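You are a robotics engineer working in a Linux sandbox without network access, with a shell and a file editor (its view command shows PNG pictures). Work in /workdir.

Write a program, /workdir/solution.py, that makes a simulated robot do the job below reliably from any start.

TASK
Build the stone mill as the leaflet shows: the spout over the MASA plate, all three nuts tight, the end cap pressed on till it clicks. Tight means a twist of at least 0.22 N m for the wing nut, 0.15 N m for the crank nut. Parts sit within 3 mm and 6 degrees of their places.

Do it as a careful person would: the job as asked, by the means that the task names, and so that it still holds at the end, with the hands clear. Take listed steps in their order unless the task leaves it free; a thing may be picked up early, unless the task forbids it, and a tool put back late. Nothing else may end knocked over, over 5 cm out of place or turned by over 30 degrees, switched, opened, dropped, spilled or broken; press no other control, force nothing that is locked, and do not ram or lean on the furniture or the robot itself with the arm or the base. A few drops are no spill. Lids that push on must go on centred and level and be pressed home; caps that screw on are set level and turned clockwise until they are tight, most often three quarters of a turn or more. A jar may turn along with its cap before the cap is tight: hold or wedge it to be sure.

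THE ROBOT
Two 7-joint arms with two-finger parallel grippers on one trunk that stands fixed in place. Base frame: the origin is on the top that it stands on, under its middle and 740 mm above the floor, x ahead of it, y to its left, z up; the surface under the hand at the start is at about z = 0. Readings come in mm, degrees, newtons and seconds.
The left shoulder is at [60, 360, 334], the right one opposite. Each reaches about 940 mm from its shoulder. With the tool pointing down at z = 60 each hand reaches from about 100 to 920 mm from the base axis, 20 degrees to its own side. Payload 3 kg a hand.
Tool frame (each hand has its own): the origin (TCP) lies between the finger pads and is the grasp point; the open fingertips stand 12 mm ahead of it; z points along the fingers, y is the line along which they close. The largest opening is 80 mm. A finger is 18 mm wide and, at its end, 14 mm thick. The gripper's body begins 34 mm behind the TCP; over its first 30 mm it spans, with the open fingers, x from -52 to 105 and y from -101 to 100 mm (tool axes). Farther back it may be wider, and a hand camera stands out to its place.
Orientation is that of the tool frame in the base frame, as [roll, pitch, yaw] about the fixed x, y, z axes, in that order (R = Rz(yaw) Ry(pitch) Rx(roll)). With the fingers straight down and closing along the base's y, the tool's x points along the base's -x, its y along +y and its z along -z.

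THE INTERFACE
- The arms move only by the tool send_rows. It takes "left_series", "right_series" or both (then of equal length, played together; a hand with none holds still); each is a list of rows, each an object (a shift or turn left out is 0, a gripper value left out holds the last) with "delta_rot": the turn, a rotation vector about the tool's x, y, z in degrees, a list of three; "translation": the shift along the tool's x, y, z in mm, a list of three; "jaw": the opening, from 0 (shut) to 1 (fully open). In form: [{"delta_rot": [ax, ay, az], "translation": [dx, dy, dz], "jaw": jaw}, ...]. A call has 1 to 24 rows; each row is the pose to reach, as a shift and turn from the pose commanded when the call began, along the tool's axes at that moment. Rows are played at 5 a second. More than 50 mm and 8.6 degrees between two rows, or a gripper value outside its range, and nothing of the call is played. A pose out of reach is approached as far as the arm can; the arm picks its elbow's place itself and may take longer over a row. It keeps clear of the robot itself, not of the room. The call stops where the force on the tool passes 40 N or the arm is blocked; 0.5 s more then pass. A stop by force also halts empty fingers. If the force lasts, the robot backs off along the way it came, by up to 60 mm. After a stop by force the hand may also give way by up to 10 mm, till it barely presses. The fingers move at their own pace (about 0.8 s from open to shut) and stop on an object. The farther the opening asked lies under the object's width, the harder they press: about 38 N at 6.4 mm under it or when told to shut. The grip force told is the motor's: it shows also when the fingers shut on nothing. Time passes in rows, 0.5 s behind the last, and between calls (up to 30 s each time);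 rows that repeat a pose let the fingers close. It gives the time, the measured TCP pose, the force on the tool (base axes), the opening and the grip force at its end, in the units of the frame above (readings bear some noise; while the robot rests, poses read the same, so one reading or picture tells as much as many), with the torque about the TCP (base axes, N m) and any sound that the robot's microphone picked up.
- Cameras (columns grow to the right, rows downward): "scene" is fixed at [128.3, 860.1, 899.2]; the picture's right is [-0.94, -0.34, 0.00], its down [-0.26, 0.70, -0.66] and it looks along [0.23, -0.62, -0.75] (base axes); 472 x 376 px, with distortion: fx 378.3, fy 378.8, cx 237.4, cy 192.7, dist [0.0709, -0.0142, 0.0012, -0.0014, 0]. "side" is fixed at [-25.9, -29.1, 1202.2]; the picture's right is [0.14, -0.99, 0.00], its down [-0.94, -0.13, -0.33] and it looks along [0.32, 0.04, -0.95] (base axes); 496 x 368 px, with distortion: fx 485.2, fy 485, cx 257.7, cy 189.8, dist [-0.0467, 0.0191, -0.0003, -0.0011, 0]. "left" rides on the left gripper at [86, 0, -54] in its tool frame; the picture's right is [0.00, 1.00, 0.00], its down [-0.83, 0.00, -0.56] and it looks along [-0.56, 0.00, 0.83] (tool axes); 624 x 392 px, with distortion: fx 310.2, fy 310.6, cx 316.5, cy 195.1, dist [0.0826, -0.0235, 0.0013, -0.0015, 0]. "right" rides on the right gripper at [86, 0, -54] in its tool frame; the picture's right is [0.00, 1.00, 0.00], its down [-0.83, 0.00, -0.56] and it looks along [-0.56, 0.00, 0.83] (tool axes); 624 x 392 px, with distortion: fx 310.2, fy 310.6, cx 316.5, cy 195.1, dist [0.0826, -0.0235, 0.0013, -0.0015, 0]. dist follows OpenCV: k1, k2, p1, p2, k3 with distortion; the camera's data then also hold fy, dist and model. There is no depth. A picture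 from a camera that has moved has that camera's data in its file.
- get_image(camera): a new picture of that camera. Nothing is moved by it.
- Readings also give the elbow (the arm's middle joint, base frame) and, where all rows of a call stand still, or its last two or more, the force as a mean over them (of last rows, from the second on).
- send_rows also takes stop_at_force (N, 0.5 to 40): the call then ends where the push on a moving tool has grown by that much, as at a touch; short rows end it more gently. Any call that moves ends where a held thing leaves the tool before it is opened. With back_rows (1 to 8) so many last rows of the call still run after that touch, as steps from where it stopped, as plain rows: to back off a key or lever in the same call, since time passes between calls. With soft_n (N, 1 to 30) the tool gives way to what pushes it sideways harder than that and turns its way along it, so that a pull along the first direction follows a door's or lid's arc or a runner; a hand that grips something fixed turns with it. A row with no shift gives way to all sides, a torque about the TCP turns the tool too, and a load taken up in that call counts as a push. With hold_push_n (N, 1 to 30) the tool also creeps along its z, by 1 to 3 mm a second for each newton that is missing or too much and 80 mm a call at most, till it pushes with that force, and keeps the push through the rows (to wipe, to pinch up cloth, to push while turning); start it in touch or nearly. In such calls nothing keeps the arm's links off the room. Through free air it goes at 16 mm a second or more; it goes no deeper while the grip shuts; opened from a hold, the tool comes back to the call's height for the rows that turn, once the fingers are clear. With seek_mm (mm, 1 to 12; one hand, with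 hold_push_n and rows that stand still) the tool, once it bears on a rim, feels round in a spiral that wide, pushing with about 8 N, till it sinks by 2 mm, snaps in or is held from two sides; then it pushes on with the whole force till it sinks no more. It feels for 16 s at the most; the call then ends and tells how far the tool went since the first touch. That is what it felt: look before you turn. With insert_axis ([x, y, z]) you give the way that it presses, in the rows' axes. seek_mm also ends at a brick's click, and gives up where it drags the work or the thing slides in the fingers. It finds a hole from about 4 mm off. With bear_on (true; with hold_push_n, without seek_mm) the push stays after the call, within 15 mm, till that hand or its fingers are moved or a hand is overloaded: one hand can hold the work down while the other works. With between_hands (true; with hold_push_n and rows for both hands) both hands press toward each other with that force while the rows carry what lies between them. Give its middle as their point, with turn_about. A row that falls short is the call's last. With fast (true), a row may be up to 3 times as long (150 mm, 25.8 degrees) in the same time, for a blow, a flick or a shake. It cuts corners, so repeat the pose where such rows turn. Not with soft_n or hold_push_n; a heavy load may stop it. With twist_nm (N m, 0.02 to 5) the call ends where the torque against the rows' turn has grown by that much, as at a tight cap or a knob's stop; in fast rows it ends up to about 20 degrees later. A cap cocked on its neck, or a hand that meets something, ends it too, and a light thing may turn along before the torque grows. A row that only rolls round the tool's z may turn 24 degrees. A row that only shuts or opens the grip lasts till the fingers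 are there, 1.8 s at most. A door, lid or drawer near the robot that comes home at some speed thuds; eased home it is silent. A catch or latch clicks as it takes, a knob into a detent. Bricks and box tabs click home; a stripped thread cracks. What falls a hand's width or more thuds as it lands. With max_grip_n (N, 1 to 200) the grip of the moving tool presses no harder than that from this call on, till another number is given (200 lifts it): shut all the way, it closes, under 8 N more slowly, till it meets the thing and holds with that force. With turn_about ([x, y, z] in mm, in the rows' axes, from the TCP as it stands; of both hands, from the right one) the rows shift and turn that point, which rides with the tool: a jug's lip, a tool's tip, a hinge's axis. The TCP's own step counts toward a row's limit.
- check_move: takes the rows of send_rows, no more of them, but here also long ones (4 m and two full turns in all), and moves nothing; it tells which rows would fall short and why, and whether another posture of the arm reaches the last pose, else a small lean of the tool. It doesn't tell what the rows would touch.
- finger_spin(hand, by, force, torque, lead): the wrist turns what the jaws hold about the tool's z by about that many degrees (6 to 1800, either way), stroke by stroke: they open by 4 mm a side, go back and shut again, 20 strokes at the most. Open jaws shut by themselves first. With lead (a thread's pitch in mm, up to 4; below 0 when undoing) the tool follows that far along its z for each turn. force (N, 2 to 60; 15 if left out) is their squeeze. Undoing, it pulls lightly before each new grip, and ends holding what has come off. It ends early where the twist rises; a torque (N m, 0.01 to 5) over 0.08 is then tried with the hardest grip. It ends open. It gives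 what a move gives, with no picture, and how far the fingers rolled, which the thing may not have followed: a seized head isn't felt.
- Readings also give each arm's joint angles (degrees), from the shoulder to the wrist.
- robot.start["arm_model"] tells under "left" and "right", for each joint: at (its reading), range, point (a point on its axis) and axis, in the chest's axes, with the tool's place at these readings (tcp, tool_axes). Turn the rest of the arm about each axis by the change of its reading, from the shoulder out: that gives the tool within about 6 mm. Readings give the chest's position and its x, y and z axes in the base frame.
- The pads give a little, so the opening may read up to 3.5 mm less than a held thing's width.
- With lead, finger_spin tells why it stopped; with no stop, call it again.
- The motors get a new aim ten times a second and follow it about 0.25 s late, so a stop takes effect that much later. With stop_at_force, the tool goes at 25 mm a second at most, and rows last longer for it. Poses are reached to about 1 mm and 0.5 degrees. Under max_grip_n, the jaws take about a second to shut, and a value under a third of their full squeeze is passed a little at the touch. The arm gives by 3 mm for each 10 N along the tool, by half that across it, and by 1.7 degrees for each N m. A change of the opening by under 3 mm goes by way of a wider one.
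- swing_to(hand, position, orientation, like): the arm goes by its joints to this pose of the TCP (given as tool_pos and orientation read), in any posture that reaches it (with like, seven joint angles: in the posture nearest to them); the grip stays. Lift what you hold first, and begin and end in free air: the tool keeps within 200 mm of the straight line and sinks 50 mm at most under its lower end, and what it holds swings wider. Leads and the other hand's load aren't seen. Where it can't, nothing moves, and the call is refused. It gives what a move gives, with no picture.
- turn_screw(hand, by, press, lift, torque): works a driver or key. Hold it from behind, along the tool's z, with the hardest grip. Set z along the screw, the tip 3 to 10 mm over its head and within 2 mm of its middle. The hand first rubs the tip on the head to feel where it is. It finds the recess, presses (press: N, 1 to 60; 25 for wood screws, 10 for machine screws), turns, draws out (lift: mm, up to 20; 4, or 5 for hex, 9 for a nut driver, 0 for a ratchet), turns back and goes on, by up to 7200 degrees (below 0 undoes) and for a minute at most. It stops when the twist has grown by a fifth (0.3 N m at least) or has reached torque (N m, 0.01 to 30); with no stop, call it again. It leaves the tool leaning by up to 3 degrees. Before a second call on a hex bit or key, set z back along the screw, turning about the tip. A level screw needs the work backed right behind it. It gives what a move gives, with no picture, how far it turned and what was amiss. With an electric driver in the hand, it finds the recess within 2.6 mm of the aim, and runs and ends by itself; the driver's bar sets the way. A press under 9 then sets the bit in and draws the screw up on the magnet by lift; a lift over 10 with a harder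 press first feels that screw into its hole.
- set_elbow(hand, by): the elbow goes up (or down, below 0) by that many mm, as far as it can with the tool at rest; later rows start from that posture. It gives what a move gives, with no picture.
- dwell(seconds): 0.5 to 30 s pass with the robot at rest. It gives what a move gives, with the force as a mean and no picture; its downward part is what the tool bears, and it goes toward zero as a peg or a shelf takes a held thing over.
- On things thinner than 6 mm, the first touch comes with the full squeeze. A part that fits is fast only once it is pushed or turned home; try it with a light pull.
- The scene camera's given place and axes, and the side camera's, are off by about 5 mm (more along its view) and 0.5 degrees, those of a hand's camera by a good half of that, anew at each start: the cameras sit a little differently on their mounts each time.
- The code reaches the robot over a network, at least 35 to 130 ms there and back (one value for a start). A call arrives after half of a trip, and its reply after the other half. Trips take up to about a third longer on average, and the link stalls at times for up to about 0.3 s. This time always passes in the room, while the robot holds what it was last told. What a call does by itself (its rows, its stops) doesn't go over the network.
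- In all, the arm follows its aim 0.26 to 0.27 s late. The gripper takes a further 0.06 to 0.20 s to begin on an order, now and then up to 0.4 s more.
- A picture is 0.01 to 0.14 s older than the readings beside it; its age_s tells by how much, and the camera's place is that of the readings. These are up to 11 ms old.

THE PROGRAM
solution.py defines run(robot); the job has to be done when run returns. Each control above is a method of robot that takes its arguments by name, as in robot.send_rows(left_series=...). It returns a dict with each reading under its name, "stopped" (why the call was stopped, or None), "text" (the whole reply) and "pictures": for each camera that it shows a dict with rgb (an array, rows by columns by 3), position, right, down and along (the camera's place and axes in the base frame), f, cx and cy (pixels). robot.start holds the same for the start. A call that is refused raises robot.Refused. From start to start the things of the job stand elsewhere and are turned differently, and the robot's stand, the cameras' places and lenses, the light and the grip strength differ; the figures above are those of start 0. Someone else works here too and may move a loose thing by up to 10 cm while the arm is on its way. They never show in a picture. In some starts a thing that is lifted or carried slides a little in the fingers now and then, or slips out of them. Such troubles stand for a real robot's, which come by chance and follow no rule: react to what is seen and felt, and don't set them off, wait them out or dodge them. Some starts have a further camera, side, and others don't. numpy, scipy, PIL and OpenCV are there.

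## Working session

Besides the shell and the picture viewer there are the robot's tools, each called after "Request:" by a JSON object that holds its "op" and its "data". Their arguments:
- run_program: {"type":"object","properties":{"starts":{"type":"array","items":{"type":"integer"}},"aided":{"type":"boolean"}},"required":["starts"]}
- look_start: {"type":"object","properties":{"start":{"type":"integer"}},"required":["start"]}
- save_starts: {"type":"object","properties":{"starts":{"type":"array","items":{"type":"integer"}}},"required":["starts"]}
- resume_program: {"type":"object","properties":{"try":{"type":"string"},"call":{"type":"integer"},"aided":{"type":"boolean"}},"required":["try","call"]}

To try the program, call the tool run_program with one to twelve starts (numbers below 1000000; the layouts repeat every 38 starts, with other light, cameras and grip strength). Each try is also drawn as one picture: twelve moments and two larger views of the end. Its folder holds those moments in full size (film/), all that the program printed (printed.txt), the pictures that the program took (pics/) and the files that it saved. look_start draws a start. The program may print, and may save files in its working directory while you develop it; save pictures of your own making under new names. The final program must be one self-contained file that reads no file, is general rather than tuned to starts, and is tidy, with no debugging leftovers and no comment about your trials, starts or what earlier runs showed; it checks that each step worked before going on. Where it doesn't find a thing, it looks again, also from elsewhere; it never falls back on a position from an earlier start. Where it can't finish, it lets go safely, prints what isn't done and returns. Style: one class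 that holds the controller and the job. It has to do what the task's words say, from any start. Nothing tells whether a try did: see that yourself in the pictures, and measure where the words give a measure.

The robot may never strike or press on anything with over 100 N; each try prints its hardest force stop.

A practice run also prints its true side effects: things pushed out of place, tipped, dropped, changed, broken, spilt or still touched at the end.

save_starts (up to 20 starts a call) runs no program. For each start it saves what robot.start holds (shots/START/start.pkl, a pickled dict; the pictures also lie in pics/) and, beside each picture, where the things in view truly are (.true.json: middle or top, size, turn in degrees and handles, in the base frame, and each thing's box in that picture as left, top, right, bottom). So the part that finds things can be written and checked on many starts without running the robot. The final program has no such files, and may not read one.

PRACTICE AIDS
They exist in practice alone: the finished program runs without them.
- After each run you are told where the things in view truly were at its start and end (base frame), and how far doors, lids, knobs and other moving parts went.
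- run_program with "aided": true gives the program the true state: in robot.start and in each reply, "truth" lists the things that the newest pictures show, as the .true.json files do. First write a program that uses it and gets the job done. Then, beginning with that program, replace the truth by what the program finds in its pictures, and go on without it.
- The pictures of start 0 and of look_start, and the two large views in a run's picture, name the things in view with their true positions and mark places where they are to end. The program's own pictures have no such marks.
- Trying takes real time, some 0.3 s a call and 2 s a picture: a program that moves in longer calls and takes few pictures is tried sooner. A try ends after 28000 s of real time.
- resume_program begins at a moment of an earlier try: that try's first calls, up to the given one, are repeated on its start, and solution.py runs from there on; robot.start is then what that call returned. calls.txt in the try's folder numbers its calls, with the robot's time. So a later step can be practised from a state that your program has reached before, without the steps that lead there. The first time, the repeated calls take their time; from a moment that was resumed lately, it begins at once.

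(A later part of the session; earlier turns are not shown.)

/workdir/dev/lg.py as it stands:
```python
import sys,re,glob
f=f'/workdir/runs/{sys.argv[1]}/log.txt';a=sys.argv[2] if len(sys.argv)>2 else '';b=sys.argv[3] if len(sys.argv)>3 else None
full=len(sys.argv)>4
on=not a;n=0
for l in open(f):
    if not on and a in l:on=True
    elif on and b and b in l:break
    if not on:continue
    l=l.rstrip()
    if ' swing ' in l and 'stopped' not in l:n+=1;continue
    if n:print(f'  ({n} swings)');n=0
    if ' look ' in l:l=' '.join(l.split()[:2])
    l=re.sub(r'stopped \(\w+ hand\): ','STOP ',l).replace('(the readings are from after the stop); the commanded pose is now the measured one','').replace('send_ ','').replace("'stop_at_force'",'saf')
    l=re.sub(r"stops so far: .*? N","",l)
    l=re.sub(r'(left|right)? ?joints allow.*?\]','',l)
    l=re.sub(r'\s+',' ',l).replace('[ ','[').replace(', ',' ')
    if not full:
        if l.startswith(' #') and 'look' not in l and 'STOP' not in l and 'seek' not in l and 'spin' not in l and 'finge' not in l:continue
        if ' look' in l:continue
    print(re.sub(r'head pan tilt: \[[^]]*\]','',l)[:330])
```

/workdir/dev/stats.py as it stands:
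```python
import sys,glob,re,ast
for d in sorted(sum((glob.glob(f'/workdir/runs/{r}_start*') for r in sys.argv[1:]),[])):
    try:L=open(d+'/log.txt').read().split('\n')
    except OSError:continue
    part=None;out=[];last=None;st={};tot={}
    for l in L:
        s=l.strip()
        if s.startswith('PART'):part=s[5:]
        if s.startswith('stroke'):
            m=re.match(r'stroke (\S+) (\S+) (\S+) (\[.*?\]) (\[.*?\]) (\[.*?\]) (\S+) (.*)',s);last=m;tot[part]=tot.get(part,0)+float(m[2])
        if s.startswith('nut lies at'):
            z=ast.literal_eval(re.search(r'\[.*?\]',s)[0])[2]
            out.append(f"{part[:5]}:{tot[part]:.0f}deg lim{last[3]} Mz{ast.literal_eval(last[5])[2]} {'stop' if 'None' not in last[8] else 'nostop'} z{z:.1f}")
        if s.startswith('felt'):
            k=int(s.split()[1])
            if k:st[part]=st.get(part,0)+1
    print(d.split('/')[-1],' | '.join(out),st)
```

```bash
cd /workdir/dev; python3 ov.py 040_start83 42:spindle 81:spindle 86:spindle 88:spindle 97:spindle 113:spindle 182:spindle 251:spindle 310:spindle s=420 c=3; cat dv.py | head -60; cat t54.py | head -30
```

```text
import sys;sys.path.insert(0,'/workdir/dev')
from mill import *
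import mill,pickle,glob,time
from mont import mont
np.set_printoptions(precision=2,suppress=True,linewidth=170)
CAL={'left':[0.2,-0.55,-3.93,0.07,-0.1,-0.07],'right':[1.32,3.48,-2.28,0,-0.02,0.01]}
def oldview(n,run='004_start0'):
    p,_,l=pickle.load(open(f'/workdir/runs/{run}/{n}.pkl','rb'))
    h=min(('left','right'),key=lambda h:abs(norm(np.array(l[h+'_tool_pos'])-p['position'])-102))
    v=make_view(p,l[h+'_opening']);v.camera=v.told@twist(CAL[h]);v.name=n;v.hand=h;return v
def overlay(v,items,size=420,others=None,pad=14,flip=True,label=None,box=None):
    pts=[];ws=[]
    for shape,pose in items:
        rel=inv(v.camera)@pose
        P,t,w=seen_edges(v,shape,rel,finger_bodies(v.tool,v.opening)+[o for o in items if o[1] is not pose]+(others or []))
        pts.append(project(v,apply(rel,P)));ws.append(w)
    allp=np.vstack(pts);ws=np.concatenate(ws)
    ref=pts[0] if len(pts[0]) else np.array([[0,0],[623,391]])
    if box is not None:ref=np.array(box)
    lo=ref.min(0)-pad;hi=ref.max(0)+pad;c=(lo+hi)/2;k=size/(hi-lo).max()
    s=-k if flip else k
    M=np.array([[s,0,size/2-s*c[0]],[0,s,size/2-s*c[1]]])
    im=cv2.warpAffine(np.ascontiguousarray(v.rgb[:,:,::-1]),M,(size,size),flags=cv2.INTER_CUBIC)
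    for p,w in zip(allp@M[:,:2].T+M[:,2],ws):
        cv2.circle(im,(int(p[0]*16),int(p[1]*16)),12,(0,255,0) if w>.55 else (255,255,0),-1,cv2.LINE_AA,4)
    if label:cv2.putText(im,label,(3,size-6),0,.42,(255,255,255),1)
    return im
def fitpose(vs,shape,pose,spread=(5,5,.3,.05,.05,8),reaches=(6,4,2.5,1.5)):
    for _ in range(2):
        S=[(v,*seen_edges(v,shape,inv(v.camera)@pose,finger_bodies(v.tool,v.opening))) for v in vs]
        P=lambda x:shift(*pose[:3,3]+x[:3])@turn(*x[3:6])@shift(*-pose[:3,3])@pose
        x,sup=fit_edges(S,lambda x:[inv(v.camera)@P(x) for v in vs],spread,reaches)
        pose=P(x);reaches=reaches[-2:]
    return pose,sup
def loadv(f,cal=None):
    d=pickle.load(open(f,'rb'));d['rgb']=cv2.imdecode(d['rgb'],1)
    v=Record(**d);v.tints=None;v.tones=cv2.GaussianBlur(v.rgb.astype(np.float32)@OPPONENT.T,(0,0),0.6);v.name=f.split('/')[-1][:-4]
    if cal:v.camera=v.told@twist(cal[v.hand])
    return v
def runv(run,tag='',cal=None):return [loadv(f,cal) for f in sorted(glob.glob(f'/workdir/runs/{run}*/v[0-9]*_{tag}*.pkl'))]
def side(v,c,ra,rb,k=8,g=5,a=None):
    e=v.camera[:3,3]-c;e[2]=0;e=unit(e)
    a=np.array([-e[1],e[0],0]) if a is None else np.array(a,float)
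    return grid(v,c,a,(0,0,1),ra,rb,k,g)
def grid(v,o,a,b,ra,rb,k=6,g=10):
    a=np.array(a,float);b=np.array(b,float)
    i,j=np.meshgrid(ra[0]+np.arange(int((ra[1]-ra[0])*k))/k,rb[1]-np.arange(int((rb[1]-rb[0])*k))/k)
    uv=pixels_of(v,np.array(o,float)+i[...,None]*a+j[...,None]*b).astype(np.float32)
    im=cv2.remap(np.ascontiguousarray(v.rgb[:,:,::-1]),uv[...,0],uv[...,1],cv2.INTER_CUBIC);o2=im.copy()
    for x in range(int(np.ceil(ra[0]/g))*g,ra[1],g):
        u=int(round((x-ra[0])*k));cv2.line(o2,(u,0),(u,9999),(255,255,0),1);cv2.putText(im,str(x),(u+2,24),0,.35,(255,0,0),1)
    for y in range(int(np.ceil(rb[0]/g))*g,rb[1],g):
        u=int(round((rb[1]-y)*k));cv2.line(o2,(0,u),(9999,u),(255,255,0),1);cv2.putText(im,str(y),(2,u-2),0,.35,(255,0,0),1)
    return cv2.addWeighted(im,.75,o2,.25,0)
from map import truth
TSH={'masa trough':(TROUGH,turn(z=90)@shift(14.5,0,-12)),'bed stone':(BED,shift(z=-15)),'runner stone':(RUNNER,shift(z=-22)),'feed worm':(WORM,shift(z=-25)),'corn hopper':(HOPPER,shift(z=-27)),'mill bridge':(BRIDGE,shift(z=-6)),'bearing bush':(BUSH,shift(z=-11)),'mill crank':(CRANK,turn(z=180)@shift(37.5,0,-37)),'crank grip':(GRIP,shift(z=-27.5)),'wing nut':(WING_NUT,shift(z=-10.5)),'crank nut':(CRANK_NUT,shift(z=-8)),'end cap':(CAP,shift(z=-8)),'mill spindle':(SPINDLE,turn(y=-90)@shift(z=-96))}
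def tposes(s):return [(t['name'],TSH[t['name']][0],shift(*t['centre'])@turn(z=t['yaw'])@TSH[t['name']][1]) for t in truth(s) if t['name'] in TSH]
SURV={0:'007',13:'007',**{s:'008' for s in(1,3,5,6,7,8,10,15,19,26,31,37)}}
def surv(s,tag=''):return runv(f'{SURV[s]}_start{s}/',tag) if 0 else [loadv(f) for f in sorted(glob.glob(f'/workdir/runs/{SURV[s]}_start{s}/v[0-9]*_{tag}*.pkl'))]
STAND=[(POLE,np.eye(4)),(PEDESTAL,shift(60,360)),(PEDESTAL,shift(60,-360))]
from t51 import *
from t13 import world
class E(MillBuilder):
    def look_from_above(self,*a,**k):return [self.q.pop(0)] if self.q else []
    def note(self,*a):self.out.append(a[1:])
def groups():
    G=[]
    for s,n,t,g in cases():
        if 'wide' in g:G.append([s,t,g,[]])
        else:G[-1][3].append(g)
    return G
NAMES={n.replace(' ',''):n for n in ORDER}
def setup(s,t,g,near):
    b=world(s);b.__class__=E;b.out=[];v=loadv(g);name=NAMES[g.split('_')[-3].split('wide')[0]];b.base=v.base;b.fixtures['base']=(BASE,b.base)
    for n,(P,st) in v.world.items():b.parts[n].pose=P
    p=b.parts[name];p.pose=None;p.strayed=True
    if not near:
        n=int(g.split('/v')[-1][:3]);near=[f for f in sorted(glob.glob(f'/workdir/runs/027_start{s}/v*_{name.replace(" ","")}-come_down.pkl')) if int(f.split('/v')[-1][:3])>n][:1]
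    b.q=[loadv(f) for f in near];return b,p,v
if __name__=='__main__':
    G=groups();k,m=int(sys.argv[1]),int(sys.argv[2]);ims=[]
    for s,t,g,near in G[k::m]:
        if len(sys.argv)>3 and t['tilt']<20 and not any(a in g for a in sys.argv[3:]):continue
        b,p,v=setup(s,t,g,near);t0=time.time();c=np.array(t['centre'])
        if not b.q:continue
        b.find_parts([p],[v],on_level(v,[v.centre],0)[0]);t1=time.time()
        o=f"{s} {v.name[:22]:22} true{t['tilt']:4} "
        if p.pose is None:print(o,'NOT FOUND',flush=True);continue
        o+=f"wide: tilt{tilt_of(p.pose):4.0f} err{norm((apply(p.pose,p.shape.middle)-c)[:2]):5.1f} | "
        vs=b.inspect(p)
```

View /workdir/v/a.png

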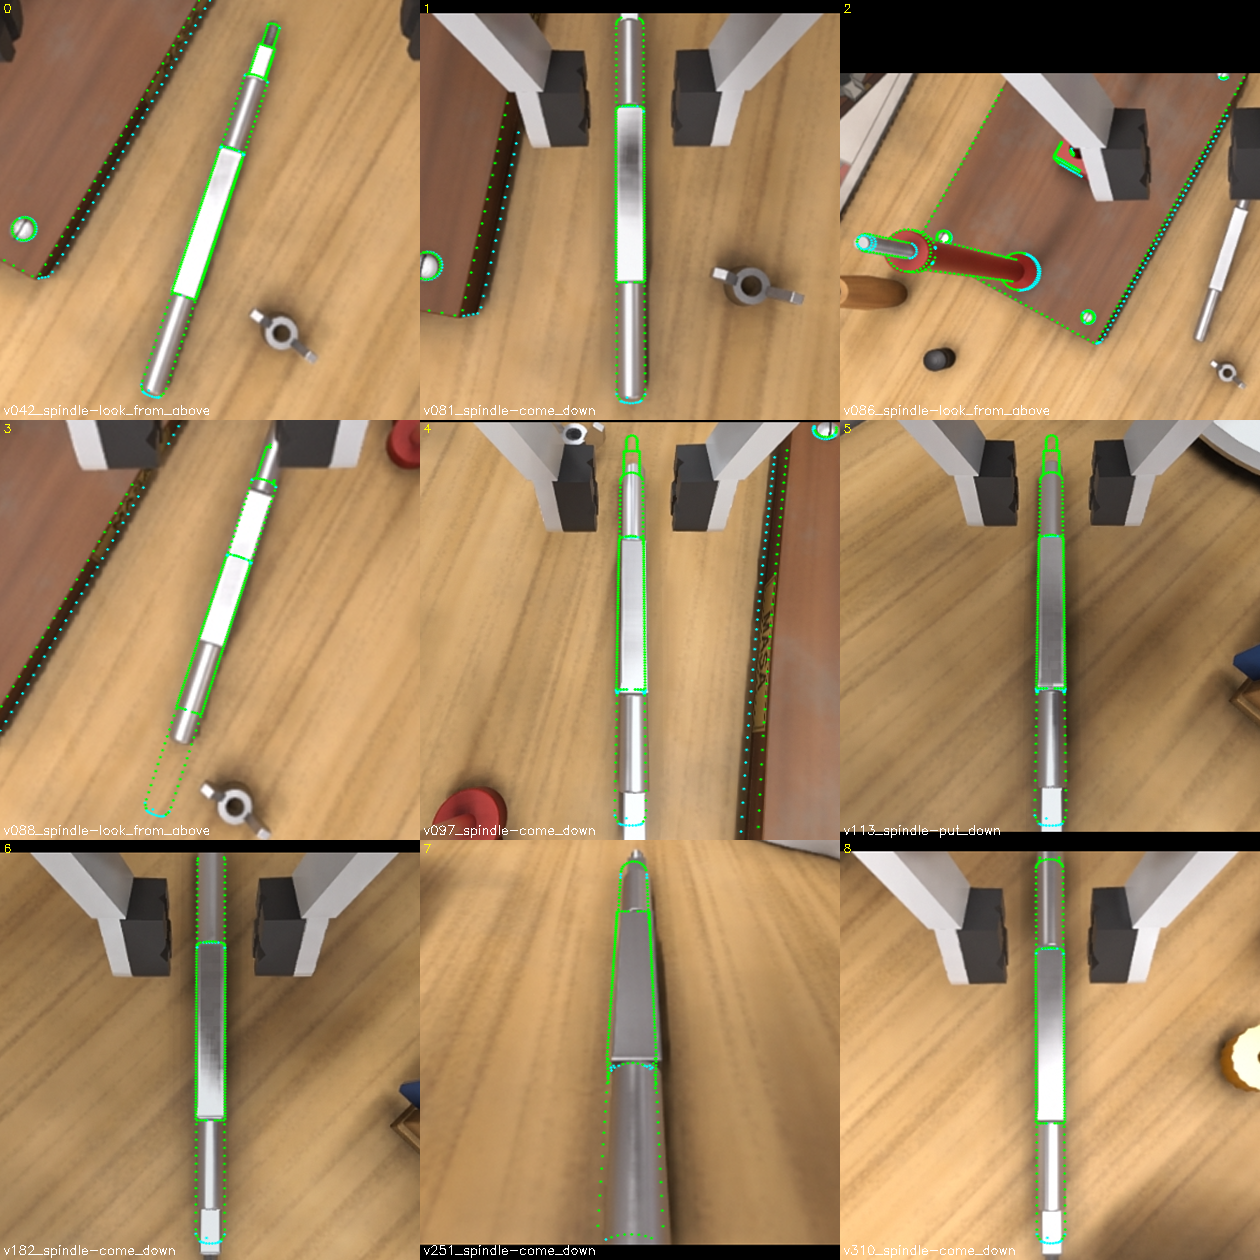

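```bash
cd /workdir; grep -B4 "is not where it was" runs/04*/log.txt runs/03[47]*/log.txt | grep -E "confirm|TROUBLE|look" | cut -c1-140; cd dev; python3 ov.py 040_start83 83:spindle 86:spindle 88:spindle full s=624 c=3
```

```text
runs/040_start82/log.txt-  #79 look left spindle-come_down
runs/040_start82/log.txt-    confirm [0.32, -0.02, 0.03, -0.04, 0.0, -0.0] 0.06
runs/040_start82/log.txt:    TROUBLE the spindle is not where it was
runs/040_start83/log.txt-  #83 look left spindle-come_down
runs/040_start83/log.txt-    confirm [0.01, 0.01, 0.03, 0.01, -0.0, 0.0] 0.0
runs/040_start83/log.txt:    TROUBLE the spindle is not where it was
runs/040_start86/log.txt-  #103 look left spindle-come_down
runs/040_start86/log.txt-    confirm [-0.17, -0.03, 0.09, -0.02, -0.0, 0.0] 0.05
runs/040_start86/log.txt:    TROUBLE the spindle is not where it was
runs/040_start88/log.txt-  #312 look right bridge-come_down
runs/040_start88/log.txt-    confirm [-0.08, 0.01, -0.15, 0.0, -0.0, 0.0] 0.0
runs/040_start88/log.txt:    TROUBLE the bridge is not where it was
runs/034_start53/log.txt-  #431 look right second wing nut-come_down
runs/034_start53/log.txt-    confirm [0.06, -0.12, 0.0, 0.0, -0.0, -0.06] 0.0
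runs/034_start53/log.txt:    TROUBLE the second wing nut is not where it was
runs/034_start54/log.txt-  #303 look right bridge-come_down
runs/034_start54/log.txt-    confirm [0.05, -0.0, 0.08, -0.0, 0.0, -0.0] 0.0
runs/034_start54/log.txt:    TROUBLE the bridge is not where it was
runs/034_start54/log.txt-  #431 look left first wing nut-come_down
runs/034_start54/log.txt-    confirm [-1.74, -2.1, 0.0, 0.0, -0.0, -0.16] 0.02
runs/034_start54/log.txt:    TROUBLE the first wing nut is not where it was
runs/034_start59/log.txt-  #157 look left bed stone-come_down
runs/034_start59/log.txt-    confirm [0.26, 0.1, 0.56, -0.0, 0.0, -0.24] 0.02
runs/034_start59/log.txt:    TROUBLE the bed stone is not where it was
runs/034_start59/log.txt-  #460 look left second wing nut-come_down
runs/034_start59/log.txt-    confirm [-0.18, 1.28, -0.0, 0.0, -0.0, 0.15] 0.07
runs/034_start59/log.txt:    TROUBLE the second wing nut is not where it was
runs/034_start59/log.txt-  #482 look right second wing nut-come_down
runs/034_start59/log.txt-    confirm [1.02, 3.44, -0.0, -0.0, 0.0, -0.06] 0.06
runs/034_start59/log.txt:    TROUBLE the second wing nut is not where it was
runs/034_start59/log.txt-  #521 look right second wing nut-come_down
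runs/034_start59/log.txt-    confirm [2.54, -1.16, -0.0, 0.0, 0.0, -0.82] 0.02
runs/034_start59/log.txt:    TROUBLE the second wing nut is not where it was
runs/034_start60/log.txt-  #83 look left spindle-come_down
runs/034_start60/log.txt-    confirm [-0.0, -2.27, -0.3, 7.8, -0.0, -0.0] 0.05
runs/034_start60/log.txt:    TROUBLE the spindle is not where it was
runs/034_start62/log.txt-  #463 look left second wing nut-come_down
runs/034_start62/log.txt-    confirm [-0.01, 0.05, 0.02, -0.0, -0.0, 0.03] 0.04
runs/034_start62/log.txt:    TROUBLE the second wing nut is not where it was
runs/034_start63/log.txt-  #389 look left second wing nut-come_down
runs/034_start63/log.txt-    confirm [0.04, -0.09, -0.0, 0.0, 0.0, -0.07] 0.0
runs/034_start63/log.txt:    TROUBLE the second wing nut is not where it was
runs/037_start72/log.txt-  #108 look left bed stone-come_down
runs/037_start72/log.txt-    confirm [0.02, 0.01, 0.01, -0.0, 0.0, 0.04] 0.02
runs/037_start72/log.txt:    TROUBLE the bed stone is not where it was
runs/037_start74/log.txt-  #91 look left spindle-come_down
runs/037_start74/log.txt-    confirm [-0.0, -2.27, -0.38, 8.22, -0.0, -0.0] 0.02
runs/037_start74/log.txt:    TROUBLE the spindle is not where it was
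runs/037_start75/log.txt-  #135 look left bed stone-come_down
runs/037_start75/log.txt-    confirm [0.04, 0.24, 0.91, 0.0, -0.0, -0.36] 0.01
runs/037_start75/log.txt:    TROUBLE the bed stone is not where it was
runs/037_start77/log.txt-  #200 look right runner stone-come_down
runs/037_start77/log.txt-    confirm [0.01, 0.05, 0.18, 0.0, -0.0, 0.11] 0.0
runs/037_start77/log.txt:    TROUBLE the runner stone is not where it was
runs/037_start78/log.txt-  #150 look left bed stone-come_down
runs/037_start78/log.txt-    confirm [-0.46, -4.64, 0.0, 0.0, -0.0, 0.98] 0.06
runs/037_start78/log.txt:    TROUBLE the bed stone is not where it was
runs/037_start79/log.txt-  #80 look left spindle-come_down
runs/037_start79/log.txt-    confirm [0.01, -0.18, 0.15, 0.1, -0.0, -0.0] 0.03
runs/037_start79/log.txt:    TROUBLE the spindle is not where it was
runs/037_start80/log.txt-  #310 look right bush-come_down
runs/037_start80/log.txt-    confirm [-0.0, 0.03, 0.18, -0.0, 0.0, -0.0] 0.0
runs/037_start80/log.txt:    TROUBLE the bush is not where it was
runs/037_start90/log.txt-  #117 look left bed stone-come_down
runs/037_start90/log.txt-    confirm [2.05, 1.45, 0.0, -0.0, 0.0, 1.03] 0.06
runs/037_start90/log.txt:    TROUBLE the bed stone is not where it was
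runs/037_start97/log.txt-  #446 look left second wing nut-come_down
runs/037_start97/log.txt-    confirm [0.21, -0.15, 0.0, 0.0, 0.0, 0.73] 0.1
runs/037_start97/log.txt:    TROUBLE the second wing nut is not where it was
runs/037_start97/log.txt-  #505 look left second wing nut-come_down
runs/037_start97/log.txt-    confirm [0.01, 0.5, 0.0, -0.0, 0.0, -0.0] 0.0
runs/037_start97/log.txt:    TROUBLE the second wing nut is not where it was
```

View /workdir/v/a.png

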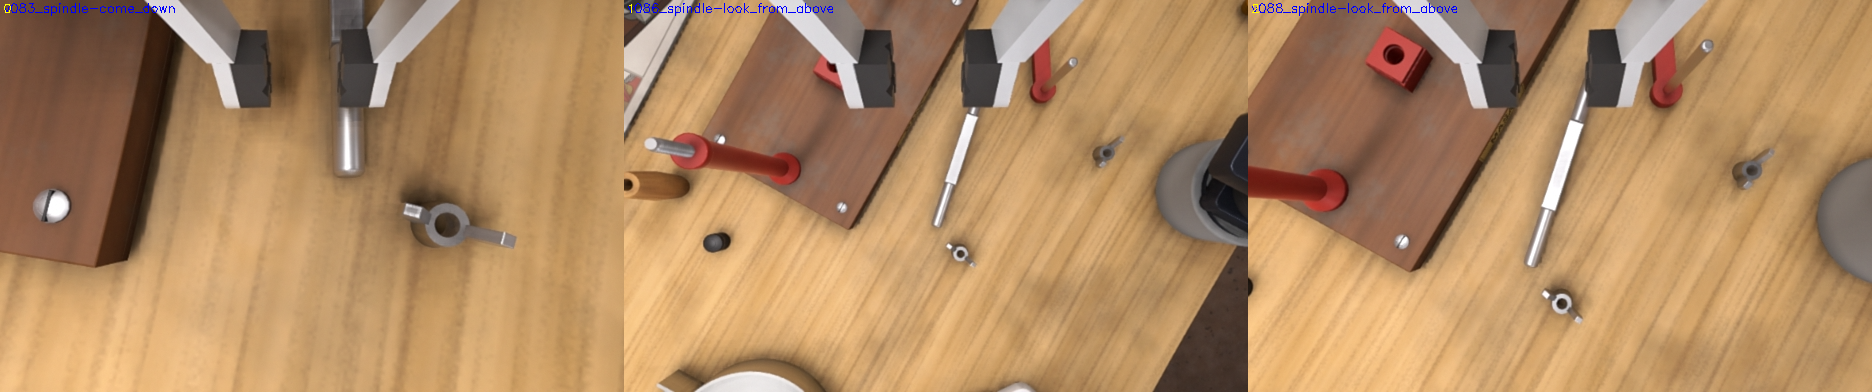

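```bash
cd /workdir; python3 - <<'EOF'
import glob,re
n=0;runs=0
for d in sorted(glob.glob('runs/0[2-4]*_start*')):
    r=int(d[5:8])
    if r<26 or r in(27,35,36,38,39):continue
    try:p=open(d+'/printed.txt').read()
    except OSError:continue
    runs+=1
    if 'slipped' in p or 'does not sit' in p:
        L=[l for l in p.split('\n') if l.strip()]
        print(d[5:],'OK ' if 'is built' in p else 'BAD',' | '.join(l[:60].replace(' out of the fingers','').replace(' the ',' ') for l in L if not l.startswith(('t ','Not done','The mill')))[:260])
print(runs)
EOF
python3 dev/lg.py 040_start117 "PART bed stone" zzz full | cut -c1-220 | head -40
```

```text
026_start47 BAD 703s left arm was stopped on its way: stopped (left hand | 1098s crank slipped | 1100s left arm was stopped on its way: stopped (left han | 1595s left arm fell short of its aim | 1612s crank is not to be seen on spindle | 1618s crank is not to be seen on spind
026_start51 BAD 350s bed stone slipped | 581s feed worm is not in its seat | 589s feed worm is not where it was | 652s feed worm is nowhere to be seen | 719s feed worm is nowhere to be seen | Giving up: feed worm is nowhere to be seen.
026_start64 OK  280s trough is not where it was | 438s runner stone slipped | 557s feed worm slipped | 558s left arm was stopped on its way: stopped (left hand | 791s bridge slipped | 793s left arm was stopped on its way: stopped (left hand | 1234s crank slipped
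029_start42 OK  196s trough is not where it was | 786s second wing nut slipped | 1039s crank nut slipped | 1133s crank nut slipped
029_start57 BAD 187s spindle slipped | 193s left arm fell short of its aim | 194s left arm fell short of its aim | 194s left arm fell short of its aim | 195s left arm fell short of its aim | 214s left arm fell short of its aim | 215s left arm fell short of its aim | 216s left
032_start41 BAD 865s second wing nut slipped | 1105s crank nut slipped | 1257s crank nut slipped | 1393s crank nut would not go down | 1495s crank nut would not go down | 1551s crank nut went past its seat | 1650s crank nut would not go down | 1694s crank nut went past its se
032_start58 OK  487s bridge slipped
032_start66 OK  558s bridge slipped
032_start73 OK  372s spindle slipped | 398s spindle is not where it was
033_start46 OK  312s spindle slipped | 333s spindle slipped | 702s first wing nut slipped
034_start54 OK  576s bridge is not where it was | 670s bush slipped | 750s fingers missed first wing nut | 790s first wing nut is not where it was | 1182s crank slipped
034_start56 OK  203s trough slipped | 709s first wing nut slipped
034_start59 BAD 177s spindle slipped | 302s bed stone is not where it was | 871s second wing nut is not where it was | 921s second wing nut is not where it was | 982s fingers missed second wing nut | 1019s second wing nut is not where it was | 1142s second wing nut slipped | 
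034_start61 OK  1358s end cap slipped
037_start72 BAD 208s bed stone is not where it was | 906s second wing nut slipped | 1171s crank would not go down | 1304s crank would not go down | 1421s crank would not go down | 1475s crank slipped | 1612s crank would not go down | Giving up: crank would not go down.
037_start76 OK  342s runner stone slipped
037_start78 OK  281s bed stone is not where it was | 692s fingers missed first wing nut | 727s first wing nut slipped
037_start80 OK  537s bush is not where it was | 616s first wing nut slipped | 1040s crank nut slipped
037_start97 OK  163s spindle slipped | 777s second wing nut is not where it was | 871s second wing nut is not where it was | 1321s grip slipped
040_start108 OK  219s trough has slid too far in fingers | 483s feed worm slipped
040_start117 BAD 262s bed stone slipped | 336s bed stone is nowhere to be seen | 407s bed stone is nowhere to be seen | Giving up: bed stone is nowhere to be seen.
040_start84 OK  512s feed worm slipped | 598s no hand can take hold of feed worm | 1041s second wing nut slipped
64
PART bed stone
 plan bed stone left True 4.99 [-0.0 -35.5 28.11 18.82 -0.0 179.01]
 #124 244.5 l n1 [0. 0. 0.][0. 0. 0.] -> [458.8 392.9 186.9] [-179.7 0.1 101.0] F[-1.1 0.1 -0.5] M[-0.02 0.04 0.0] o52.4 g0.0
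  (3 swings)
#128 look
 confirm [-0.09 0.17 0.0 0.0 0.0 -0.07] 0.77
 #129 253.2 l n12 [10.6 0.8 52.9][0. -0. 0.] {saf: 6} -> [545.7 698.1 33.8] [179.9 12.2 118.0] F[-0.1 0.0 -0.6] M[-0.01 -0.05 0.0] o52.4 g0.0
#130 look
 confirm [0.08 -0.18 0.72 -0.0 -0.0 -0.2] 0.81
 #131 254.7 l n4 [1.6 0.1 6.2][0. 0. 0.2] {saf: 5} -> [548.0 696.6 28.0] [179.8 12.2 118.0] F[0.6 -0.6 0.3] M[-0.03 -0.01 0.02] o52.4 g0.1
 #132 255.8 l n1 [0. 0. 0.][0. 0. 0.] -> [547.7 696.3 27.8] [179.9 12.2 117.9] F[-0.8 0.1 0.8] M[-0.28 0.22 -0.16] o37.6 g28.0
#133 look
 grasp [0.79 -0.11 -0.13 0.14 0.19 0.07] 0.8 37.6
 #134 257.6 l n5 [-12.5 0. -58.7][-0. 0. 0.] -> [547.5 699.1 85.9] [-179.9 12.3 117.6] F[-0.3 1.4 -5.2] M[0.08 -0.13 -0.02] o37.8 g27.8
  (2 swings)
 #137 262.3 swing l like[-1.4 -24.5 -5.5 155.6 13. 48.8 -106.6] q[-0.4 -24.9 -6.4 155.6 11.9 48.8 -105.7] -> [438.1 377.6 263.8] [177.4 11.4 88.2] F[-0.4 0.3 0.2] M[0.02 0.0 0.03] o0.0 g21.7 STOP the held thing left the 
CHECKPOINT trouble1 137
 TROUBLE the bed stone slipped out of the fingers
 #138 263.5 l n1 [0. 0. 0.][0. 0. 0.] -> [438.0 377.5 263.6] [177.4 11.4 88.2] F[0.3 0.7 0.2] M[0.0 0.05 0.0] o30.0 g0.1
  (2 swings)
#141 look
  (1 swings)
#143 look
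INSPECT bed stone False None None
  (1 swings)
#145 look
INSPECT bed stone False None None
  (1 swings)
#147 look
  (5 swings)
#153 look
 drift [-0.05 -0.39 0.47 -0.03 0.02 0.0] 0.7
 from the side [0.73 -0.28 118.43 0.24 0.01 89.56] [-0.28 -0.73 96.93 0.16 -0.14 -0.44] 0.19 [0.07 0.12 0.12 0.09 0.08 0.08 0.09 0.08 0.09 0.13 0.14 0.06 0.08 0.11 0.18 0.1 0.1 0.17 0.17 0.15 0.07 0.1 0.13 0.09 0.07 0.08
  (3 swings)
#157 look
  (2 swings)
#160 look
  (2 swings)
#163 look
  (1 swings)
```

```bash
cd /workdir; python3 dev/stats.py 040; python3 dev/lg.py 040_start110 "PART crank" "PART crank nut" | grep -vE "swings|slid|drift" | cut -c1-150 | head -60;  python3 dev/lg.py 040_start92 "PART runner" "PART feed" | grep -vE "swings|drift" | cut -c1-150 | head -70
```

```text
040_start108 first:2220deg lim0.4 Mz-0.01 stop z150.8 | secon:2218deg lim0.4 Mz-0.2 stop z151.3 | crank:2252deg lim0.32 Mz-0.01 stop z183.9 {'bed stone': 1, 'spindle': 2, 'feed worm': 9, 'second wing nut': 1}
040_start110 first:2219deg lim0.4 Mz0.09 stop z150.8 | secon:2221deg lim0.4 Mz-0.08 stop z150.9 | crank:2274deg lim0.32 Mz0.0 stop z183.8 {'trough': 1, 'runner stone': 1, 'bridge': 2, 'bush': 3, 'first wing nut': 1, 'crank': 14, 'crank nut': 3}
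040_start117  {}
040_start81 first:2220deg lim0.4 Mz-0.17 stop z151.4 | secon:2220deg lim0.4 Mz-0.06 stop z151.3 | crank:2287deg lim0.29 Mz0.06 stop z183.8 {'trough': 2, 'bed stone': 2, 'runner stone': 1, 'feed worm': 8, 'crank nut': 2}
040_start82 first:2218deg lim0.4 Mz0.12 stop z150.9 | secon:2219deg lim0.4 Mz-0.02 stop z151.9 | crank:2266deg lim0.32 Mz0.0 stop z183.1 {'trough': 1, 'bridge': 1, 'bush': 5, 'crank': 7}
040_start83  {'trough': 1, 'bed stone': 1, 'spindle': 56}
040_start84 first:2223deg lim0.4 Mz-0.2 stop z152.0 | secon:2190deg lim0.4 Mz0.05 stop z150.7 | crank:2265deg lim0.32 Mz-0.01 stop z184.2 {'trough': 1, 'bed stone': 3, 'runner stone': 7, 'bush': 3, 'crank': 2, 'crank nut': 1}
040_start86 first:2223deg lim0.4 Mz0.21 stop z151.4 | secon:2218deg lim0.4 Mz-0.02 stop z150.4 | crank:2262deg lim0.32 Mz-0.01 stop z183.3 {'trough': 3, 'bed stone': 5, 'runner stone': 2, 'bush': 4, 'crank': 1}
040_start87 first:2217deg lim0.4 Mz0.04 stop z152.3 | secon:2215deg lim0.4 Mz-0.16 stop z151.4 | crank:2255deg lim0.32 Mz-0.03 stop z184.6 {'bed stone': 1, 'spindle': 1, 'runner stone': 5, 'bush': 1, 'crank nut': 1, 'grip': 14, 'end cap': 12}
040_start88 first:2220deg lim0.4 Mz-0.23 stop z151.4 | secon:2221deg lim0.4 Mz-0.21 stop z150.9 | crank:2275deg lim0.32 Mz-0.02 stop z184.2 {'bed stone': 2, 'runner stone': 2, 'crank': 5}
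040_start91 first:2222deg lim0.4 Mz0.14 stop z151.6 | secon:2221deg lim0.4 Mz0.08 stop z151.8 | crank:2368deg lim0.29 Mz0.0 stop z184.0 {'bed stone': 1, 'runner stone': 13, 'bridge': 3, 'second wing nut': 2, 'crank nut': 2}
040_start92 first:2220deg lim0.4 Mz0.07 stop z151.8 | secon:2223deg lim0.4 Mz0.28 stop z152.3 | crank:2476deg lim0.27 Mz0.04 stop z184.6 {'trough': 2, 'bed stone': 2, 'runner stone': 27, 'bush': 1, 'crank': 1}
PART crank
 plan crank left True 1.53 [0.0 0.0 15.0 0.0 -0.0 180.0]
 confirm [-2.45 0.22 0.0 0.0 -0.0 0.05] 0.48
 confirm [0.02 -0.1 0.25 0.0 -0.0 -0.09] 0.31
 grasp [-2.4 -0.04 0.04 -0.1 0.12 0.03] 0.62 22.7
 mate [-0.09 -0.04 4.0 0.0 -0.01 13.89]
 mate [-0.02 0.0 4.0 -0.0 -0.0 15.3]
 felt 0 31.0 [0.0 0.0 0.0] [0.0 -0.5 4.5]
 felt 1 31.0 [0.0 0.0 0.0] [0.0 1.0 3.0]
 felt 2 31.0 [0.0 0.0 0.0] [-1.4 -0.1 4.4]
 felt 3 30.51 [0.0 0.0 0.0] [0.3 0.4 1.8]
 felt 4 30.51 [0.38 -0.42 0.0] [-0.2 0.6 3.7]
 felt 5 30.61 [0.0 0.0 0.0] [1.4 0.5 3.5]
 felt 6 30.67 [0.0 0.0 0.0] [-0.6 -0.6 4.5]
 felt 7 30.67 [0.0 0.0 0.0] [-0.1 -0.9 4.4]
 felt 8 30.57 [-1.39 -1.88 0.0] [0.2 -0.2 3.9]
 felt 9 31.01 [0.0 0.0 0.0] [0.4 1.0 3.7]
 felt 10 30.71 [0.0 0.0 0.0] [-0.2 -1.0 1.4]
 felt 11 29.22 [0.0 0.0 0.0] [2.1 -4.9 0.8]
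 felt 12 30.67 [-2.41 -1.03 0.0] [-0.3 0.2 4.5]
 felt 13 30.76 [0.51 -1.18 0.0] [-0.7 1.3 4.0]
 felt 14 30.76 [0.51 -1.18 0.0] [-1.1 0.1 4.2]
CHECKPOINT trouble1 541
 TROUBLE the crank would not go down
 confirm [2.15 -0.08 -0.0 0.0 -0.0 0.25] 0.51
 plan crank right True 0.26 [-30.0 0.0 13.8 0.0 -0.0 0.0]
 confirm [0.2 -1.5 -0.0 0.0 0.0 0.25] 0.44
 confirm [0.27 -0.08 -0.29 0.0 0.0 -0.04] 0.18
 grasp [0.09 -0.13 -0.07 -0.17 -0.24 0.07] 0.54 15.5
 mate [0.0 0.0 4.0 -0.0 0.0 15.3]
 mate [0.0 0.0 4.0 -0.0 0.0 15.3]
 felt 0 18.32 [0.0 0.0 0.0] [-1.1 0.3 0.1]
 felt 0 2.92 [0.0 0.0 0.0] [0.8 0.0 -1.2]
 felt 0 -0.18 [0.0 0.0 0.0] [0.2 -0.6 3.4]
 seated at [1.0 0.17 163.52 0.13 -0.33 105.28]
 lies at [0.55 0.2 163.89 3.17 -3.33 99.52] [0.06 -0.59 0.18 -0.83 0.01 -5.7] 0.54
CHECKPOINT crank 579
PART runner stone
 plan runner stone right True 3.2 [0.0 0.0 43.94 -61.13 5.35 159.25]
 confirm [-0.33 -0.06 0.0 -0.0 0.0 -1.0] 0.6
 confirm [0.02 -0.01 0.04 0.0 0.0 -0.13] 0.52
 grasp [0.14 -0.04 -0.32 -0.3 0.04 0.58] 0.61 51.7
 slid [0.08 0.01 -0.01 -0.02 0.04 -0.02] 0.57 0.61
 mate [-0.01 0.03 4.0 -0.2 -0.09 9.38]
 slid [0.03 0.01 0.0 -0.01 0.01 0.01] 0.57 0.61
 mate [-0.01 0.02 4.0 -0.2 -0.1 8.87]
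 felt 0 111.73 [0.0 0.0 0.0] [-0.2 -0.9 0.1]
 felt 0 100.93 [0.0 0.0 0.0] [0.0 -0.4 2.7]
 felt 1 101.13 [-0.22 -0.68 0.0] [-0.1 -0.3 3.1]
 felt 2 101.23 [-0.23 0.51 0.0] [-0.1 -0.1 5.3]
 slid [0.01 0.0 -0.04 -0.01 0.03 -0.09] 0.59 0.61
 felt 3 100.82 [0.0 0.0 0.0] [-0.6 0.1 5.4]
 felt 4 100.72 [0.97 -0.86 0.0] [0.6 -0.6 2.8]
 felt 5 100.82 [-0.49 0.43 0.0] [-0.9 -0.6 2.8]
 slid [0.01 -0.0 -0.01 -0.01 0.02 -0.05] 0.59 0.61
 felt 6 100.93 [0.0 0.0 0.0] [0.0 -0.1 5.7]
 felt 7 101.03 [-1.6 -0.14 0.0] [0.6 0.0 5.4]
 felt 8 101.03 [-1.43 -2.72 0.0] [-1.0 1.0 3.9]
 slid [0.01 -0.0 0.0 -0.02 -0.04 -0.01] 0.56 0.61
 felt 9 101.17 [0.0 0.0 0.0] [0.4 -0.1 3.0]
 felt 10 101.07 [-2.13 -0.58 0.0] [0.3 0.6 2.4]
 felt 11 101.38 [-1.77 -2.99 0.0] [-0.7 1.0 3.2]
 slid [0.03 -0.0 -0.02 -0.01 -0.03 -0.03] 0.56 0.61
 felt 12 100.83 [0.0 0.0 0.0] [0.3 -0.3 5.7]
 felt 13 101.13 [-3.73 -1.19 0.0] [-0.5 -0.2 2.3]
 felt 14 100.93 [0.97 -0.85 0.0] [-0.2 0.0 3.5]
 slid [-0.04 -0.02 0.0 0.03 -0.04 0.03] 0.56 0.61
CHECKPOINT trouble1 230
 TROUBLE the runner stone would not go down
 slid [-0.03 -0.01 0.03 0.05 -0.27 0.02] 0.61 0.61
 confirm [0.62 0.06 0.0 0.0 0.0 0.23] 0.57
 plan runner stone right True 3.22 [0.0 0.0 43.94 36.46 30.6 -94.99]
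 confirm [-0.12 -0.13 0.0 -0.0 0.0 0.57] 0.59
 confirm [0.01 -0.09 0.03 -0.0 0.0 0.31] 0.54
 grasp [-0.12 -0.04 0.1 0.63 -0.01 -0.82] 0.62 51.8
 slid [0.06 -0.01 -0.03 0.03 -0.08 0.08] 0.63 0.62
 mate [0.01 0.03 4.0 -0.15 -0.02 9.19]
 slid [0.05 0.01 -0.01 -0.02 -0.08 0.04] 0.63 0.62
 mate [0.02 0.02 4.0 -0.21 0.09 9.33]
 felt 0 106.97 [0.0 0.0 0.0] [-0.3 0.1 1.1]
 felt 0 101.07 [0.0 0.0 0.0] [0.4 -0.4 6.7]
 felt 1 100.97 [0.84 -0.04 0.0] [-0.6 0.1 3.5]
 felt 2 101.17 [-0.84 -0.74 0.0] [-0.5 0.5 3.2]
 slid [0.15 0.01 -0.02 -0.01 -0.06 0.1] 0.63 0.62
 felt 3 101.12 [0.0 0.0 0.0] [0.5 0.1 3.3]
 felt 4 101.22 [0.56 -0.11 0.0] [0.6 -0.2 2.9]
 felt 5 101.02 [0.91 0.36 0.0] [0.0 -0.4 4.0]
 slid [0.07 0.01 -0.01 -0.01 -0.18 0.0] 0.62 0.62
 felt 6 101.48 [0.0 0.0 0.0] [-0.5 0.4 4.4]
 felt 7 101.28 [0.25 -0.78 0.0] [0.1 -0.7 4.3]
 felt 8 101.28 [1.1 -2.02 0.0] [0.0 0.8 3.2]
 slid [0.04 0.0 -0.01 -0.03 -0.19 0.01] 0.62 0.62
 felt 9 101.35 [0.0 0.0 0.0] [-0.7 -0.1 6.9]
 felt 10 101.55 [-0.46 -2.84 0.0] [-0.6 -0.7 3.3]
 felt 11 101.45 [1.21 -0.32 0.0] [-0.5 -0.1 6.5]
 slid [0.03 -0.01 0.02 0.01 -0.11 0.03] 0.62 0.62
 felt 12 101.34 [0.0 0.0 0.0] [0.2 0.7 3.8]
 felt 13 94.64 [-1.23 -2.05 0.0] [0.1 -1.0 1.1]
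 felt 0 65.84 [-1.23 -2.05 0.0] [-0.5 0.0 0.4]
 felt 0 37.34 [-1.23 -2.05 0.0] [0.1 -0.1 0.7]
 felt 0 8.84 [-1.23 -2.05 0.0] [-0.5 0.1 0.0]
 felt 0 0.54 [-1.23 -2.05 0.0] [0.7 -0.3 0.4]
 seated at [0.23 -0.72 59.04 -0.33 -0.26 -80.88]
 lies at [0.53 -0.63 51.25 -0.13 0.09 -81.05] [0.89 0.31 -0.25 -0.04 0.19 -0.38] 0.6
CHECKPOINT runner stone 291
```

```bash
cd /workdir; wc -l src/*.py; ls dev | head -100
```

```text
   146 src/a_geom.py
    66 src/b_parts.py
   162 src/c_arm.py
   288 src/d_vision.py
   204 src/e_find.py
   160 src/f_kinds.py
   364 src/m_motion.py
   305 src/n_see.py
   236 src/o_plan.py
    42 src/p_steps.py
   568 src/q_work.py
  2541 total
__pycache__
_h.py
ba.py
build.py
cal.pkl
cam.py
clean.py
clean_040.py
dv.py
e1.py
ex.py
h1.py
h10.py
h11.py
h12.py
h13.py
h14.py
h15.py
h16.py
h2.py
h3.py
h4.py
h5.py
h6.py
h7.py
h8.py
h9.py
hook_base.py
lay.py
lg.py
likeerr.py
lint.py
map.py
meas.py
mill.py
mill_old.py
mk.sh
mont.py
ov.py
p0.txt
p1.txt
pf.py
pk.py
reg.py
rings.py
src_bak_027
src_bak_029
src_bak_032
src_bak_033
src_bak_034
src_bak_037
src_bak_039
src_bak_040
stats.py
sub.py
t1.py
t10.py
t11.py
t12.py
t13.py
t14.py
t15.py
t15.sh
t16.py
t17.py
t18.py
t19.py
t2.py
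t20.py
t21.py
t22.py
t23.py
t24.py
t25.py
t26.py
t27.py
t28.py
t29.py
t3.py
t30.py
t31.py
t31b.py
t32.py
t33.py
t34.py
t35.py
t36.py
t37.py
t38.py
t39.py
t4.py
t40.py
t41.py
t5.py
t50.py
t51.py
t52.py
t53.py
t54.py
t55.py
```

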